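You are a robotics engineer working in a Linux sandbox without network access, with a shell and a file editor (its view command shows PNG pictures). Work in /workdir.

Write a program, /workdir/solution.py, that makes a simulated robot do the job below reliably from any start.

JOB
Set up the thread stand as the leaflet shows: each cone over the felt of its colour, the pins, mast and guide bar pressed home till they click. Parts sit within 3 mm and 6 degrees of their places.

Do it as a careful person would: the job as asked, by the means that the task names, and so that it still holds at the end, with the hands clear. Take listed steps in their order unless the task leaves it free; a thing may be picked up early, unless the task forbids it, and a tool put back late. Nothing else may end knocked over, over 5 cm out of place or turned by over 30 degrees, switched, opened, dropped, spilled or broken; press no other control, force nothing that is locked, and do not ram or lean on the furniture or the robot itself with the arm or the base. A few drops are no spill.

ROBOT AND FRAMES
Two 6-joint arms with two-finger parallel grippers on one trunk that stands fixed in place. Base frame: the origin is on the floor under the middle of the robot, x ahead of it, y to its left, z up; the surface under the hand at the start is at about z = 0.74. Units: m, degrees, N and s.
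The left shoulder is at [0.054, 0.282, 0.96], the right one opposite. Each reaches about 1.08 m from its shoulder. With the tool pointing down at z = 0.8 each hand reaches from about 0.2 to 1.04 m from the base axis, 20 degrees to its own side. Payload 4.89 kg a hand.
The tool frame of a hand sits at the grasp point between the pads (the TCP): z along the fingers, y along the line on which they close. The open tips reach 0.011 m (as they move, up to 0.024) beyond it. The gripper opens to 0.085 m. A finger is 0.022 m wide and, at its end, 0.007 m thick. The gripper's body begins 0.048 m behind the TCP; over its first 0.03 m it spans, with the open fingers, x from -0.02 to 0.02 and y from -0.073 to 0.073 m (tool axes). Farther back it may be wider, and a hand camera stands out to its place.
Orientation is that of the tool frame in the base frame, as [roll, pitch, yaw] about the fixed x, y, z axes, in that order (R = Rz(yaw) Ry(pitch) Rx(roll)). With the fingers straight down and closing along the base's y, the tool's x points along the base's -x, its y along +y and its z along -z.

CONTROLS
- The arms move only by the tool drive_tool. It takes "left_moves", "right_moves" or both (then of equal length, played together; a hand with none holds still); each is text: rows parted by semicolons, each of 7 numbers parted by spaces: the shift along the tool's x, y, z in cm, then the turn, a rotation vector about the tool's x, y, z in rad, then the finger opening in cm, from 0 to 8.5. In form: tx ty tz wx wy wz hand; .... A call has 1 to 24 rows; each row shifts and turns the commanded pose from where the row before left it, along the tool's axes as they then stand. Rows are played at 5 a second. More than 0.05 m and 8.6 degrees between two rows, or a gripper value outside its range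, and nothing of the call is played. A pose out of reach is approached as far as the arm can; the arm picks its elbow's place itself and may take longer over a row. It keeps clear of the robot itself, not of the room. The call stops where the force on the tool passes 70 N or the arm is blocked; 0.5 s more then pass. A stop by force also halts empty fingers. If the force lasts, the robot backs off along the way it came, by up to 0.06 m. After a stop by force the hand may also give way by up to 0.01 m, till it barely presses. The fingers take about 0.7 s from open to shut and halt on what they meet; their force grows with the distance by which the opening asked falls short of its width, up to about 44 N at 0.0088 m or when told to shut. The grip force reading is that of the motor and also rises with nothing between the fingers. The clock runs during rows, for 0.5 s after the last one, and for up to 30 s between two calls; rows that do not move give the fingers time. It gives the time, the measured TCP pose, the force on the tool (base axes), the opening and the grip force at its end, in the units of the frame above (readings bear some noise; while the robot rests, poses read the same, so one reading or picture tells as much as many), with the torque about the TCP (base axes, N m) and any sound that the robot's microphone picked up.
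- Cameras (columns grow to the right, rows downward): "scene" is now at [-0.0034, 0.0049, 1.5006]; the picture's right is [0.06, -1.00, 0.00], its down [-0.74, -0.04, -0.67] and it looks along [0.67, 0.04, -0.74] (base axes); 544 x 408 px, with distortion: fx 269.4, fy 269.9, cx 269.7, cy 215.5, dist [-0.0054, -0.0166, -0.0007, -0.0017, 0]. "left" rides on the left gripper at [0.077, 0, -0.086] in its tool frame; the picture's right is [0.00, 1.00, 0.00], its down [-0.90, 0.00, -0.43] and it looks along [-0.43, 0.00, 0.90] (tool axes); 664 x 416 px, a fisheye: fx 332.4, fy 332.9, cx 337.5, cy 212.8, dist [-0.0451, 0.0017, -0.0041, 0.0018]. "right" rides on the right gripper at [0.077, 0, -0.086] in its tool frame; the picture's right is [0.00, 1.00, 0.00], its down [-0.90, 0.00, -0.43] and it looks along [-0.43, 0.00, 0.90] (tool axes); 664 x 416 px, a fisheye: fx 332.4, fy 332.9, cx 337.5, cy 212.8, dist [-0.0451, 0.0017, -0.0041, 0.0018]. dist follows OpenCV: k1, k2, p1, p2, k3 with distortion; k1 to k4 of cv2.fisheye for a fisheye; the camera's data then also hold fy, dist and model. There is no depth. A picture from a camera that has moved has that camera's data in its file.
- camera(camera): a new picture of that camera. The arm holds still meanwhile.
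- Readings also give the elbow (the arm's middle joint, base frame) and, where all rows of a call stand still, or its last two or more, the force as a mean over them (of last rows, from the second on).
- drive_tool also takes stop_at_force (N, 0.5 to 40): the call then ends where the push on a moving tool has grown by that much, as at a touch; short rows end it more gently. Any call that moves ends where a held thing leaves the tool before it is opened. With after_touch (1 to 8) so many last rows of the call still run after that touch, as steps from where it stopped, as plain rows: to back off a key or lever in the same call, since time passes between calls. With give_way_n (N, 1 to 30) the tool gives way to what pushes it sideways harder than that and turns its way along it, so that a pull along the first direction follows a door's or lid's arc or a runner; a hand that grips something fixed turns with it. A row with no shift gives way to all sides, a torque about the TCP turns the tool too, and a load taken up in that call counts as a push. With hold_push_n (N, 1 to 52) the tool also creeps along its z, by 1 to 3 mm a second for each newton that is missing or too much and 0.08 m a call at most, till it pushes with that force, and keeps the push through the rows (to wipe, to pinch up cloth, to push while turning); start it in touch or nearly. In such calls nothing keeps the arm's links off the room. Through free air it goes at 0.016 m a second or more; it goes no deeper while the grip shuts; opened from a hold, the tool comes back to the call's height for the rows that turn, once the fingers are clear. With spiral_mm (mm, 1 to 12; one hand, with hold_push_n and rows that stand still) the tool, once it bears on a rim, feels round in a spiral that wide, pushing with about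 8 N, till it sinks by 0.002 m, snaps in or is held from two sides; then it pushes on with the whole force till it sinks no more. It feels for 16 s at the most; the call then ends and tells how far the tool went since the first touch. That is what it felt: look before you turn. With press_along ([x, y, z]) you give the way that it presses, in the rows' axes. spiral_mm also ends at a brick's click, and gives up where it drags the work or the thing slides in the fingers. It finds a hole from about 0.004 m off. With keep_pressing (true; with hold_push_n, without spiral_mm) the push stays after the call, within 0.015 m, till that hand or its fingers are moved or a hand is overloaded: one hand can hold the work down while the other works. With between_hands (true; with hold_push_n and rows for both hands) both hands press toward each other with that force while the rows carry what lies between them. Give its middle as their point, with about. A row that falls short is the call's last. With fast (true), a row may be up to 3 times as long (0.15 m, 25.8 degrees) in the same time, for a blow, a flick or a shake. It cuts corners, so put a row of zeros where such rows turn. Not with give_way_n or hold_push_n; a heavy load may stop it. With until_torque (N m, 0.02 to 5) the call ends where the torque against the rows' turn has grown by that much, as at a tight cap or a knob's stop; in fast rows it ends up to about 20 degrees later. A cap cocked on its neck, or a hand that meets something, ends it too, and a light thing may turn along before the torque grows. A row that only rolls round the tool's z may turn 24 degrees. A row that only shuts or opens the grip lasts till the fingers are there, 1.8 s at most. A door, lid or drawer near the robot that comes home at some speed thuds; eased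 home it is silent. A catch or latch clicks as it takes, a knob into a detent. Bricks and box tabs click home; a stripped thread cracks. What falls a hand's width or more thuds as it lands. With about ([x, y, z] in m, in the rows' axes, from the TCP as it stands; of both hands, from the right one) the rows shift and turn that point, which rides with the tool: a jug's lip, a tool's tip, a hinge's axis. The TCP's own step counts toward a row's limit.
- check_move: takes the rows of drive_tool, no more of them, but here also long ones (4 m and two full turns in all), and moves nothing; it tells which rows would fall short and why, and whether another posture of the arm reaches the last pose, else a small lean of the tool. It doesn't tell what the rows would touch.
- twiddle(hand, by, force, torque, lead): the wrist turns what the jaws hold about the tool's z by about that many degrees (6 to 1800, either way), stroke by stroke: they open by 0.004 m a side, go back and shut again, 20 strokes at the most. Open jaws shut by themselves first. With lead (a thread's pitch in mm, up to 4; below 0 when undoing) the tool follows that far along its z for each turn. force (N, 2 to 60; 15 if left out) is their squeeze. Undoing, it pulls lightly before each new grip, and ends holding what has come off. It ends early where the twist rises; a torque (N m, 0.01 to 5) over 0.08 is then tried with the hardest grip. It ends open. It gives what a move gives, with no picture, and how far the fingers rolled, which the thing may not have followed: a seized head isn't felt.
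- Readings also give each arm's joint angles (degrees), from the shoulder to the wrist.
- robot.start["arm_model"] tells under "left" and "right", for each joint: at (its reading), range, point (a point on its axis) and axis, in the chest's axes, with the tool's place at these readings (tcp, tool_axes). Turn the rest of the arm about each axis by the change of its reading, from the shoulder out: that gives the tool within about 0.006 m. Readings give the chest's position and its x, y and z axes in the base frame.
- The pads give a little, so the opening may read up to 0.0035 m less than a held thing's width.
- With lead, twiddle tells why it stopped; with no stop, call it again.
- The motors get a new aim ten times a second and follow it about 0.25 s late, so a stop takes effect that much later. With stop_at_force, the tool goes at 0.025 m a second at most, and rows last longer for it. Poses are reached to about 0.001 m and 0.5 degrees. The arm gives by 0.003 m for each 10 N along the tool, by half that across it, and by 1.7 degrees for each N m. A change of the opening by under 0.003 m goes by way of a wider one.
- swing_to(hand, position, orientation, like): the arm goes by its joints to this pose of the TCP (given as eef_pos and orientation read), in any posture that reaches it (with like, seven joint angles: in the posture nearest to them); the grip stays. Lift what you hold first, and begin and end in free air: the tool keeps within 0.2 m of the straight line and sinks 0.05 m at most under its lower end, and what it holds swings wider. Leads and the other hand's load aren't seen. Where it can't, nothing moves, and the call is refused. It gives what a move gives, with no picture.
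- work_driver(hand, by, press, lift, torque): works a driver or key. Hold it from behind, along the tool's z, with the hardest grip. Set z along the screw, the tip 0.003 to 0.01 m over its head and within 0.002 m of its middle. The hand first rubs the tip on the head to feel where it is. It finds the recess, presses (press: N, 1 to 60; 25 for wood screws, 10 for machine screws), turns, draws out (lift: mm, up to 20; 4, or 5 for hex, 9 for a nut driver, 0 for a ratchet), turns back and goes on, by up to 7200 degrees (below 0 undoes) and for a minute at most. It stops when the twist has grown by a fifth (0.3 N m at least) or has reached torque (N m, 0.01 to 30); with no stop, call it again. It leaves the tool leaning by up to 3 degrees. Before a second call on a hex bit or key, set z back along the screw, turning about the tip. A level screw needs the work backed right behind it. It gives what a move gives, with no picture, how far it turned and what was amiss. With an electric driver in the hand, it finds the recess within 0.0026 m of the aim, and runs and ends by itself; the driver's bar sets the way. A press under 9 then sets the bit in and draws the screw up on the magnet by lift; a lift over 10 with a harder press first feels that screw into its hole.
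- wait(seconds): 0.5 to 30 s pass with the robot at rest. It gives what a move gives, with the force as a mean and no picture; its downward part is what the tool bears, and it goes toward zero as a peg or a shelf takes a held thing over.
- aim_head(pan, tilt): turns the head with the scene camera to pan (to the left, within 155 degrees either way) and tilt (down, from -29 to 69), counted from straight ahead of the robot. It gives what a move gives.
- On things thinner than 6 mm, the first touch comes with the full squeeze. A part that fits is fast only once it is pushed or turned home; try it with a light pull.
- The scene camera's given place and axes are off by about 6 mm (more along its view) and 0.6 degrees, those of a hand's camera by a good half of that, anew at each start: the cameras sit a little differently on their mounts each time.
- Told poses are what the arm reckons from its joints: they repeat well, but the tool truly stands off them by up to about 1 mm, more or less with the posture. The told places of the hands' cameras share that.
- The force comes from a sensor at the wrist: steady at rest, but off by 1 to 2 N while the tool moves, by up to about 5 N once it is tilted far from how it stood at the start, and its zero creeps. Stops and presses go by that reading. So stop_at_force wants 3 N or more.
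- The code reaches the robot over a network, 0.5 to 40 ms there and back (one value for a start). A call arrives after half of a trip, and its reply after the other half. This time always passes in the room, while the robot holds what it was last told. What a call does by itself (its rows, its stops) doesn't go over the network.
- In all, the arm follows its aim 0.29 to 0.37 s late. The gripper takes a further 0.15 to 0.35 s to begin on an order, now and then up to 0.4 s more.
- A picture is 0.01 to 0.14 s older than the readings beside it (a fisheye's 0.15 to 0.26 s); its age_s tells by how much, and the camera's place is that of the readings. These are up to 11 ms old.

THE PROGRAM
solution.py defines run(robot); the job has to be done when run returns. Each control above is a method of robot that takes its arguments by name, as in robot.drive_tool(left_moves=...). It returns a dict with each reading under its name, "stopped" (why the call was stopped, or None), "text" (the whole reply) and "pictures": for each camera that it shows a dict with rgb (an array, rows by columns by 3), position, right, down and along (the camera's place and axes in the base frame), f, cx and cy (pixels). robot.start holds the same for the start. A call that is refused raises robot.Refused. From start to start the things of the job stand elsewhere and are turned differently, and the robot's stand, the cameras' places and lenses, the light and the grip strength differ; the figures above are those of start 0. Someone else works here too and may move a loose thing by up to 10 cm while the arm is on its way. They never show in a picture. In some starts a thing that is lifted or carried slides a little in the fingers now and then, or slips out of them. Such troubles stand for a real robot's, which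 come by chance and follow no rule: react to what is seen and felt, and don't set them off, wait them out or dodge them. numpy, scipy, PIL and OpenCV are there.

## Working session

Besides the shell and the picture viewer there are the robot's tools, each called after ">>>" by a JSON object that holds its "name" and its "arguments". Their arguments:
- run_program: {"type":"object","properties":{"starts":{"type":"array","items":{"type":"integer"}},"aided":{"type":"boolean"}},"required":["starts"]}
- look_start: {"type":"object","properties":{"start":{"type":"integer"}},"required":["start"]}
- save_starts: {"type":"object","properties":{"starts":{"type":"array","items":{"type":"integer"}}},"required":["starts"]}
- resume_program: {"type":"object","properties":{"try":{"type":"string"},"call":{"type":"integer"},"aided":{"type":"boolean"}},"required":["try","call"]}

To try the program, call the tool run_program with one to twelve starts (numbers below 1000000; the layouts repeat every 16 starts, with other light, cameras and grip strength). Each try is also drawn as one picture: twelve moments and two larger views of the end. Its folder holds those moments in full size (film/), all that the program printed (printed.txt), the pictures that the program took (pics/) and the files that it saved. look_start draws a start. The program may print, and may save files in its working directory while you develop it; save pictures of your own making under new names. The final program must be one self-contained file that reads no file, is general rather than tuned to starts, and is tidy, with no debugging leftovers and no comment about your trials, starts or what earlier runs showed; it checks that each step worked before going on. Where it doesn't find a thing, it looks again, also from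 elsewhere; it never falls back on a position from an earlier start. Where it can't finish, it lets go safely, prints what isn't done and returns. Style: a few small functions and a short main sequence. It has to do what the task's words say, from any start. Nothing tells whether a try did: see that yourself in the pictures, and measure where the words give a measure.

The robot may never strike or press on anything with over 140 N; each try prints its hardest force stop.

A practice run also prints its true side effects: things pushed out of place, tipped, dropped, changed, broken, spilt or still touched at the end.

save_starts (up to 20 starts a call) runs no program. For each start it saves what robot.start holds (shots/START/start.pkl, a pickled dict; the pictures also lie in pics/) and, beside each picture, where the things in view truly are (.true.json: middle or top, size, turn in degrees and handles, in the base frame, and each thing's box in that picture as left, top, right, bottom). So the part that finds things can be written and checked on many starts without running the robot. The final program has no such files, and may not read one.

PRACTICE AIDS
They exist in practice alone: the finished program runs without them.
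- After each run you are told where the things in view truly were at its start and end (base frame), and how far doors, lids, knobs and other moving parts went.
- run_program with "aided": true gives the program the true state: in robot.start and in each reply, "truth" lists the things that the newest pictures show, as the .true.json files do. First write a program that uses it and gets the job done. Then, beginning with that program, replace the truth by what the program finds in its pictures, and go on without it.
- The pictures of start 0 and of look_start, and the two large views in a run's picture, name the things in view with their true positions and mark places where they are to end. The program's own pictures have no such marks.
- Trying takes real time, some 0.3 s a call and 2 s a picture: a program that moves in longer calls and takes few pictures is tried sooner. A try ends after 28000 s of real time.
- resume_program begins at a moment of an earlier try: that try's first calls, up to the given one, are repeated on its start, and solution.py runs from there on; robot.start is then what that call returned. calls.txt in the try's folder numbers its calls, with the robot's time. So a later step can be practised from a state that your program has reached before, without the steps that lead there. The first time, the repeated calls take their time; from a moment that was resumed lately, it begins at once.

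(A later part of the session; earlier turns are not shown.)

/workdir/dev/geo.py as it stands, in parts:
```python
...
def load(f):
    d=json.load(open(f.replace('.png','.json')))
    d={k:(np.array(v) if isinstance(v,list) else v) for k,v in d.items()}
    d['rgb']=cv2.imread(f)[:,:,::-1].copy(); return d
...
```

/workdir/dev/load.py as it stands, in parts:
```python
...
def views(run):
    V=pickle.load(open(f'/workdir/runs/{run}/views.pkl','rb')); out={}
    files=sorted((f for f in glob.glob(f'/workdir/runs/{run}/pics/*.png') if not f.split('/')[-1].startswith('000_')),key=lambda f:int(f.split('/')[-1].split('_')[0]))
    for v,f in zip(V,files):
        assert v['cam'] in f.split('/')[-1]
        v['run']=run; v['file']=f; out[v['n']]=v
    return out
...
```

```bash
cd /workdir && echo == 138; grep -v -E "guess|collar|spotted|travel|lowered" runs/022_start138/log.txt | awk '/===== mast/{f=1} f{print} /RESULT mast/{exit}' | grep -v -E "study tilt [0-9]+ mast 0\.[0-4]" | cut -c1-160 | head -36
```

```text
== 138
[359 689s] ===== mast 12
[359 689s] plan mast: left cost 0.2 lean 0 roll -1
[363 700s] measured mast 1.00 [0.7844 0.2784 0.752 ] -89.9 err [0.4 0.4 0.5] yaw 0.1 tilt 0
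[366 705s] shut mast gap 0.0164 F [-0.9  0.6  0.1] 
[370 712s] DROP mast row 6 of 10
[370 712s]   drive left [0.69  0.063 0.928] gap 0.0 heard None | test drop 
[370 712s] TROUBLE the mast slipped out of the fingers
[391 786s] study tilt 91 mast 0.85 [0.7236 0.1227 0.7472] 90.9 err [ 1.6 -0.6 -3.8] yaw 84.9 tilt 91
[401 817s] study tilt 90 mast 0.87 [0.7185 0.0349 0.75  ] -176.4 err [-91.7 -17.   -0.6] yaw -2.4 tilt 91
[401 817s] turnover mast: left cost 12.7 tilt 91->91 leans 30 30 rolls 75 -2 [0.5443 0.3935 0.7767]
[406 843s]    gap 0.0
[408 846s] TROUBLE the fingers did not get the mast
[417 861s] study tilt 90 mast 0.80 [0.7193 0.0287 0.7507] -174.2 err [-91.7 -23.2   0.7] yaw -0.2 tilt 91
[417 861s] study tilt 91 mast 0.82 [0.8841 0.1402 0.7469] 102.9 err [ 1.1 -0.6 -4.2] yaw -83.1 tilt 91
[417 861s] study tilt 89 mast 0.56 [0.6938 0.1195 0.7587] 98.7 err [-29.6  -0.3  10.3] yaw -87.3 tilt 91
[417 861s] study tilt 90 mast 0.79 [0.7177 0.0443 0.7508] -174.1 err [-93.3  -7.6   0.8] yaw -0.1 tilt 91
[417 861s] study tilt 90 mast 0.75 [0.7213 0.0065 0.7502] -175.4 err [-89.6 -45.4  -0.1] yaw -1.4 tilt 91
[417 861s] study tilt 90 mast 0.77 [ 0.7224 -0.0043  0.7509] -174.6 err [-88.5 -56.2   0.8] yaw -0.6 tilt 91
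[429 923s] study tilt 91 mast 0.86 [0.724  0.1227 0.7476] 90.6 err [ 1.1 -0.7 -3.6] yaw 84.6 tilt 91
[439 954s] study tilt 90 mast 0.95 [ 0.7274 -0.054   0.75  ] -172.6 err [ -83.4 -105.9    0.6] yaw 1.4 tilt 91
[439 954s] turnover mast: left cost 12.5 tilt 91->91 leans 30 30 rolls 70 -2 [0.5443 0.3935 0.7767]
[444 980s]    gap 0.0
[446 983s] TROUBLE the fingers did not get the mast
[455 998s] study tilt 90 mast 0.95 [0.7122 0.1055 0.7508] -173.5 err [ -83.  -106.6    0.5] yaw 0.5 tilt 91
[467 1039s] study tilt 91 mast 0.83 [0.7245 0.1225 0.7472] 92.3 err [ 1.5 -0.7 -3.7] yaw 86.3 tilt 91
[467 1039s] turnover mast: left cost 14.0 tilt 91->91 leans 30 30 rolls 71 -2 [0.5183 0.3785 0.7767]
[472 1066s]    gap 0.0
[474 1069s] TROUBLE the fingers did not get the mast
[483 1084s] study tilt 90 mast 0.96 [ 0.7276 -0.0483  0.7517] -175.8 err [ -83.3 -100.2    1.2] yaw -1.8 tilt 91
[483 1084s] turnover mast: left cost 13.6 tilt 91->91 leans 30 30 rolls 73 146 [0.5799 0.392  0.7767]
[488 1108s]    gap 0.0
[490 1110s] TROUBLE the fingers did not get the mast
[499 1126s] study tilt 90 mast 0.93 [ 0.7267 -0.0552  0.7506] -175.0 err [ -84.2 -107.1    0.4] yaw -1.0 tilt 91
[511 1164s] study tilt 91 mast 0.81 [0.7244 0.1226 0.7475] 88.8 err [ 1.4 -0.5 -3.9] yaw 82.8 tilt 91
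[521 1197s] study tilt 90 mast 0.67 [0.7199 0.0079 0.749 ] -175.8 err [-91.  -44.   -1.5] yaw -1.8 tilt 91
[521 1197s] turnover mast: left cost 18.9 tilt 91->91 leans 31 31 rolls 80 151 [0.591  0.3984 0.7784]
```

```bash
cd /workdir && python3 - <<'EOF'
import cv2, numpy as np, glob, pickle
def g(r,n):
    V=pickle.load(open(f'runs/022_start{r}/views.pkl','rb')); files=sorted(glob.glob(f'runs/022_start{r}/pics/*.png'))[3:]
    k=[i for i,v in enumerate(V) if v['n']>=n][0]
    im=cv2.resize(cv2.imread(files[k]),(531,333)); cv2.putText(im,f'{r} call {V[k]["n"]}',(5,18),0,0.6,(0,255,255),2); return im
cv2.imwrite('o.png',np.vstack([np.hstack([g(128,n) for n in (207,211,214)]),np.hstack([g(138,n) for n in (394,397,400)])]))
EOF
```

```text
(no output)
```

View /workdir/o.png

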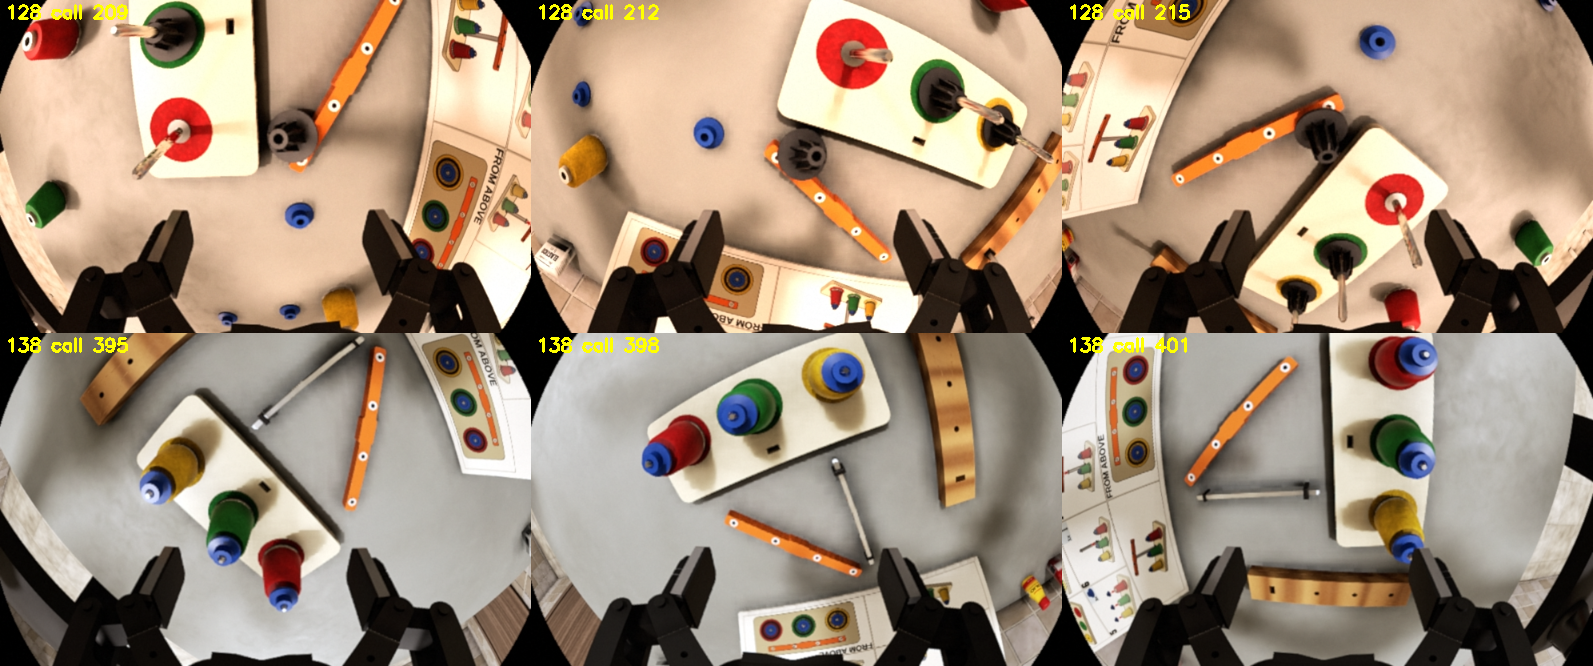

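```bash
cd /workdir && grep -n -i "studies" -r src dev/*.py | cut -c1-260; echo; cat dev/t10.py | cut -c1-220
```

```text
src/z_debug.py:53:    DBG.setdefault('studies',[]).append(dict(n=DBG['calls'],kind=part.kind,point=point,index=world.parts.index(part),state=snapshot(world)))
src/z_debug.py:54:    pickle.dump(DBG['studies'],open('studies.pkl','wb'))
dev/cases.py:23:def studies(runs,kinds):
dev/cases.py:26:        try: S=pickle.load(open(f'/workdir/runs/{run}/studies.pkl','rb'))
dev/t.py:1:# re-run recognise on recorded studies:  t.py RUN starts kinds true|false [max]
dev/t.py:5:S=studies([f'{run}_start{s}' for s in starts.split(',')],kinds.split(','))
dev/t10.py:4:s=[s for s in studies([f'{run}_start{st}'],('pin','mast','bar')) if s['n']==int(n)][0]
dev/t11.py:1:# the recorded pin studies:  t11.py part(0|1)
dev/t11.py:5:S=studies(RUNS,['pin'])
dev/t11.py:7:P=[dict(s,d=9,dummy=1) for s in studies(RUNS,['bar'])[::2]]
dev/t12.py:5:S=studies(RUNS,sys.argv[2].split(','))
dev/t2.py:2:S=first_sights(studies(RUN9,('pin','mast'))); ims=[]
dev/t3.py:5:    s=[s for s in studies([run],('pin','mast','bar')) if s['n']<=n+6][-1]; w=s['world']; part=w.parts[s['index']]
dev/t4.py:16:    s=[s for s in studies([run],('mast',)) if s['n']<=n+6][-1]; w=s['world']; part=w.parts[s['index']]
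dev/t5.py:3:S=first_sights(studies([f'009_start{s}' for s in (17,18,22,25)],['mast']))
dev/t5.py:14:    s=[s for s in studies(['009_start20'],['pin']) if s['n']==n][0]; w=s['world']; v=getview(s['views'][1])
dev/t9.py:1:# the recorded mast studies:  t9.py part(0|1)
dev/t9.py:5:S=studies(RUNS,['mast'])
dev/t9.py:7:P=[dict(s,d=9,dummy=1) for s in studies(RUNS,['bar'])[::2]+studies(RUNS,['pin'])[::4]]
dev/ts.py:4:S=studies(runs,sys.argv[3].split(',')); done=[]

exec(open('/workdir/dev/load.py').read()); exec(open('/workdir/dev/cases.py').read())
DBG['quiet']=1
run,st,n=sys.argv[1:4]
s=[s for s in studies([f'{run}_start{st}'],('pin','mast','bar')) if s['n']==int(n)][0]
w=s['world']; part=w.parts[s['index']]; o=s['o']; print(s['point'],o['centre'],o['yaw'],s['d'])
point=s['point'] if s['d']<0.03 else np.array(o['centre'])+(0.008,-0.006,0)
vs=[getview(v) for v in s['views']]
m,p=examine(w,part,point,vs); ims=[]
for v in vs:
    im=v.lens['rgb'][:,:,::-1].copy(); im2=im//3; im2[...,0]=np.uint8(v.likeness('shiny')*255); im2[...,2]=np.uint8(v.likeness('collar')*255); im2[v.hidden>0]//=3
    for q in contour(v,v.facing(p,LOOKS[part.kind]))[2]: im[int(round(q[1]))%416,int(round(q[0]))%664]=(255,0,255)
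    ims.append(np.vstack([crop(v,o['centre'],(330,260),0.9,i) for i in (im,im2)]))
grid(ims,'/workdir/o.png',3)
```

```bash
cd /workdir && cat dev/load.py dev/cases.py | cut -c1-200; nproc; grep -n "def examine" -A22 src/d_world.py
```

```text
import sys,glob,pickle,json,time,re
sys.path.insert(0,'/workdir/dev')
exec(''.join(open(f).read() for f in sorted(glob.glob('/workdir/src/[a-z]_*.py'))))
DBG['offline']=True
from geo import load
np.set_printoptions(precision=4,suppress=True,linewidth=160)
NAMES={'thread stand base':'base','black cone holder':'holder','blue spool cap':'cap','spool pin':'pin','flat mast':'mast','orange guide bar':'bar','wooden pin block':'block',**{c+' thread cone':c+' c
def tpose(o): return frame([*o['centre'][:2],o['foot_top_z'][0]])@turn('z',o['yaw'])
def overlay(view,layers,im=None,k=3,edges=True):
    if im is None: im=cv2.resize(view.lens['rgb'][:,:,::-1],None,fx=k,fy=k,interpolation=cv2.INTER_CUBIC)
    n,P,px,nr=contour(view,layers)
    for p in px: cv2.circle(im,tuple(np.int32((p+.5)*k*16-8)),14,(255,0,255),-1,cv2.LINE_AA,4)
    return im
from PIL import Image
def views(run):
    V=pickle.load(open(f'/workdir/runs/{run}/views.pkl','rb')); out={}
    files=sorted((f for f in glob.glob(f'/workdir/runs/{run}/pics/*.png') if not f.split('/')[-1].startswith('000_')),key=lambda f:int(f.split('/')[-1].split('_')[0]))
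    for v,f in zip(V,files):
        assert v['cam'] in f.split('/')[-1]
        v['run']=run; v['file']=f; out[v['n']]=v
    return out
def getview(v):
    f=v['file']
    view=View(dict(v['lens'],rgb=np.array(Image.open(f).convert('RGB')))); view.pose=v['cam_pose']
    if v['cam']!='scene': hide_fingers(view,v['pose'],v['gap'])
    return view
def hide_fingers(view,pose,gap):
    boxes = hand_boxes(gap)
    fingers = [piece + middle for middle, half in boxes[[0, 3, 4, 5, 6, 7, 8]]
               for piece in brick(*half[:2] * 2000, -half[2] * 1000, half[2] * 1000)]
    view.hide(placed(pose, [(None, fingers)]))

def grid(ims,out,cols):
    h=max(i.shape[0] for i in ims); w=max(i.shape[1] for i in ims)
    ims=[np.pad(i,((0,h-i.shape[0]),(0,w-i.shape[1]),(0,0))) for i in ims]
    while len(ims)%cols: ims.append(np.zeros_like(ims[0]))
    cv2.imwrite(out,np.vstack([np.hstack(ims[i:i+cols]) for i in range(0,len(ims),cols)]))
class FakeRobot:
    def __init__(s,start=0): s.start=pickle.load(open(f'/workdir/shots/{start}/start.pkl','rb'))

def true_world(st):
    w=World(FakeRobot(st)); T={}
    for f in glob.glob(f'/workdir/shots/{st}/pics/*.true.json'):
        J=json.load(open(f)); J=J if isinstance(J,list) else J.get('things') or J.get('truth')
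        for o in J: T[(o['name'],tuple(o['centre']))]=o
    T=list(T.values()); w.leaflet.place=find_leaflet(View(w.robot.start['pictures']['scene']))
    pins=[o for o in T if NAMES.get(o['name'])=='mast']
    for o in T:
        k=NAMES.get(o['name'])
        if k in ('base','block'): getattr(w,k).place=tpose(o)
        elif k in LOOSE: next(p for p in w.parts if p.kind==k and p.place is None).place=tpose(o)
    if not w.block.known: w.block.place=frame((0.7,0.9,TABLE))
    elif pins and np.linalg.norm(w.parts[-1].pose[:2,3]-pins[0]['centre'][:2])>0.02: w.block.place=w.block.place@turn('z',180)
    if w.base.pose[0,1]<0: w.base.place=w.base.place@turn('z',180)
    for a in w.arms: a.pose=a.aim=a.rest
    return w
import re
def study_cases(runs):
    out=[]
    for run in runs:
        V=views(run); ns=sorted(V)
        for l in open(f'/workdir/runs/{run}/log.txt'):
            m=re.match(r'\[(\d+) \d+s\] study (\S+) tilt (\d+) (.*?) (\d\.\d\d) \[',l)
            if not m: continue
            n=int(m[1]); kind=m[4]; pair=[V[k] for k in ns if k<=n][-2:]
            T=[o for v in pair for o in v['truth'] if NAMES.get(o['name'])==kind]
            mid=(pair[0]['pose'][:3,3]+pair[1]['pose'][:3,3])/2
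            if kind in('pin','mast'): T=[o for o in T if o['tilt']>30]
            o=min(T,key=lambda o:np.linalg.norm((o['centre']-mid)[:2])) if T else None
            d=np.linalg.norm((o['centre']-mid)[:2]) if o else 9
            out.append(dict(run=run,n=n,kind=kind,pair=pair,o=o,d=d,mid=mid))
    return out
def crop(view,pt,size=(400,300),k=1.3,im=None):
    c=view.project(pt); im=view.lens['rgb'][:,:,::-1] if im is None else im
    return cv2.warpAffine(np.ascontiguousarray(im),np.float32([[k,0,size[0]/2-k*c[0]],[0,k,size[1]/2-k*c[1]]]),size,flags=cv2.INTER_CUBIC)
def restore(w,state):
    for t,(place,carrier,home) in zip([w.leaflet,w.base,w.block]+w.parts,state):
        t.place,t.carrier,t.home=place,(getattr(w,carrier) if carrier else None),home
def studies(runs,kinds):
    out=[]
    for run in runs:
        try: S=pickle.load(open(f'/workdir/runs/{run}/studies.pkl','rb'))
        except FileNotFoundError: continue
        V=views(run); ns=sorted(V)
        for s in S:
            if family(s['kind']) not in kinds: continue
            s=dict(s,run=run,views=[V[k] for k in ns if k<=s['n']][-3:]); w=World(FakeRobot(0)); restore(w,s['state'])
            known=[apply(p.pose,MIDDLES[p.kind]) for p in w.parts if p.known and p.kind==s['kind']]
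            T=[o for v in s['views'] for o in v['truth'] if NAMES.get(o['name'])==s['kind'] and all(np.linalg.norm(k-o['centre'])>0.012 for k in known)]
            o=min(T,key=lambda o:np.linalg.norm((o['centre']-s['point'])[:2])) if T else None
            s.update(o=o,d=np.linalg.norm((o['centre']-s['point'])[:2]) if o else 9,world=w); out.append(s)
    return out
def first_sights(S,dmax=0.09):
    seen=[]; out=[]
    for s in S:
        if s['o'] and s['d']<dmax and not any(r==s['run'] and np.linalg.norm(np.subtract(c,s['o']['centre']))<0.004 for r,c in seen):
            seen.append((s['run'],s['o']['centre'])); out.append(s)
    return out
RUN9=[f'009_start{s}' for s in range(16,28)]
2
254:def examine(world, part, point, views):
255-    """How well the pictures show a part near a point, and its pose."""
256-    poses = [shifted(pose, (point - apply(pose, MIDDLES[part.kind])) * (1 - UP))
257-             for pose in resting(part.kind)] + sockets(world, part.kind, point)
258-    under = [other for other in world.things() if other.carrier and other.kind != part.kind
259-             and np.linalg.norm(other.pose[:2, 3] - point[:2]) < 0.02]
260-    for view in views:
261-        world.hide_others(view, part, but=under)
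262-    merit, pose = recognise(views, part.kind, poses, world.headroom)
263-    log_thing(f"study tilt {tilt_of(pose):.0f}", part, merit, pose)  #D
264-    if tilt_of(pose) < 5:
265-        pose = frame(pose[:3, 3]) @ turn("z", yaw_of(pose))
266-    elif part.kind == "mast" and tilt_of(pose) > 60:
267-        pose = foot_first(views, pose)
268-    return merit, pose
269-
270-
271-def study(world, part, point):
272-    """Look at a point from three sides; gives how well the part shows there, and its pose.
273-
274-    A rod may have rolled or bounced, so round where it was lost the search goes wider.
275-    """
276-    arm = world.arm_for(point)
```

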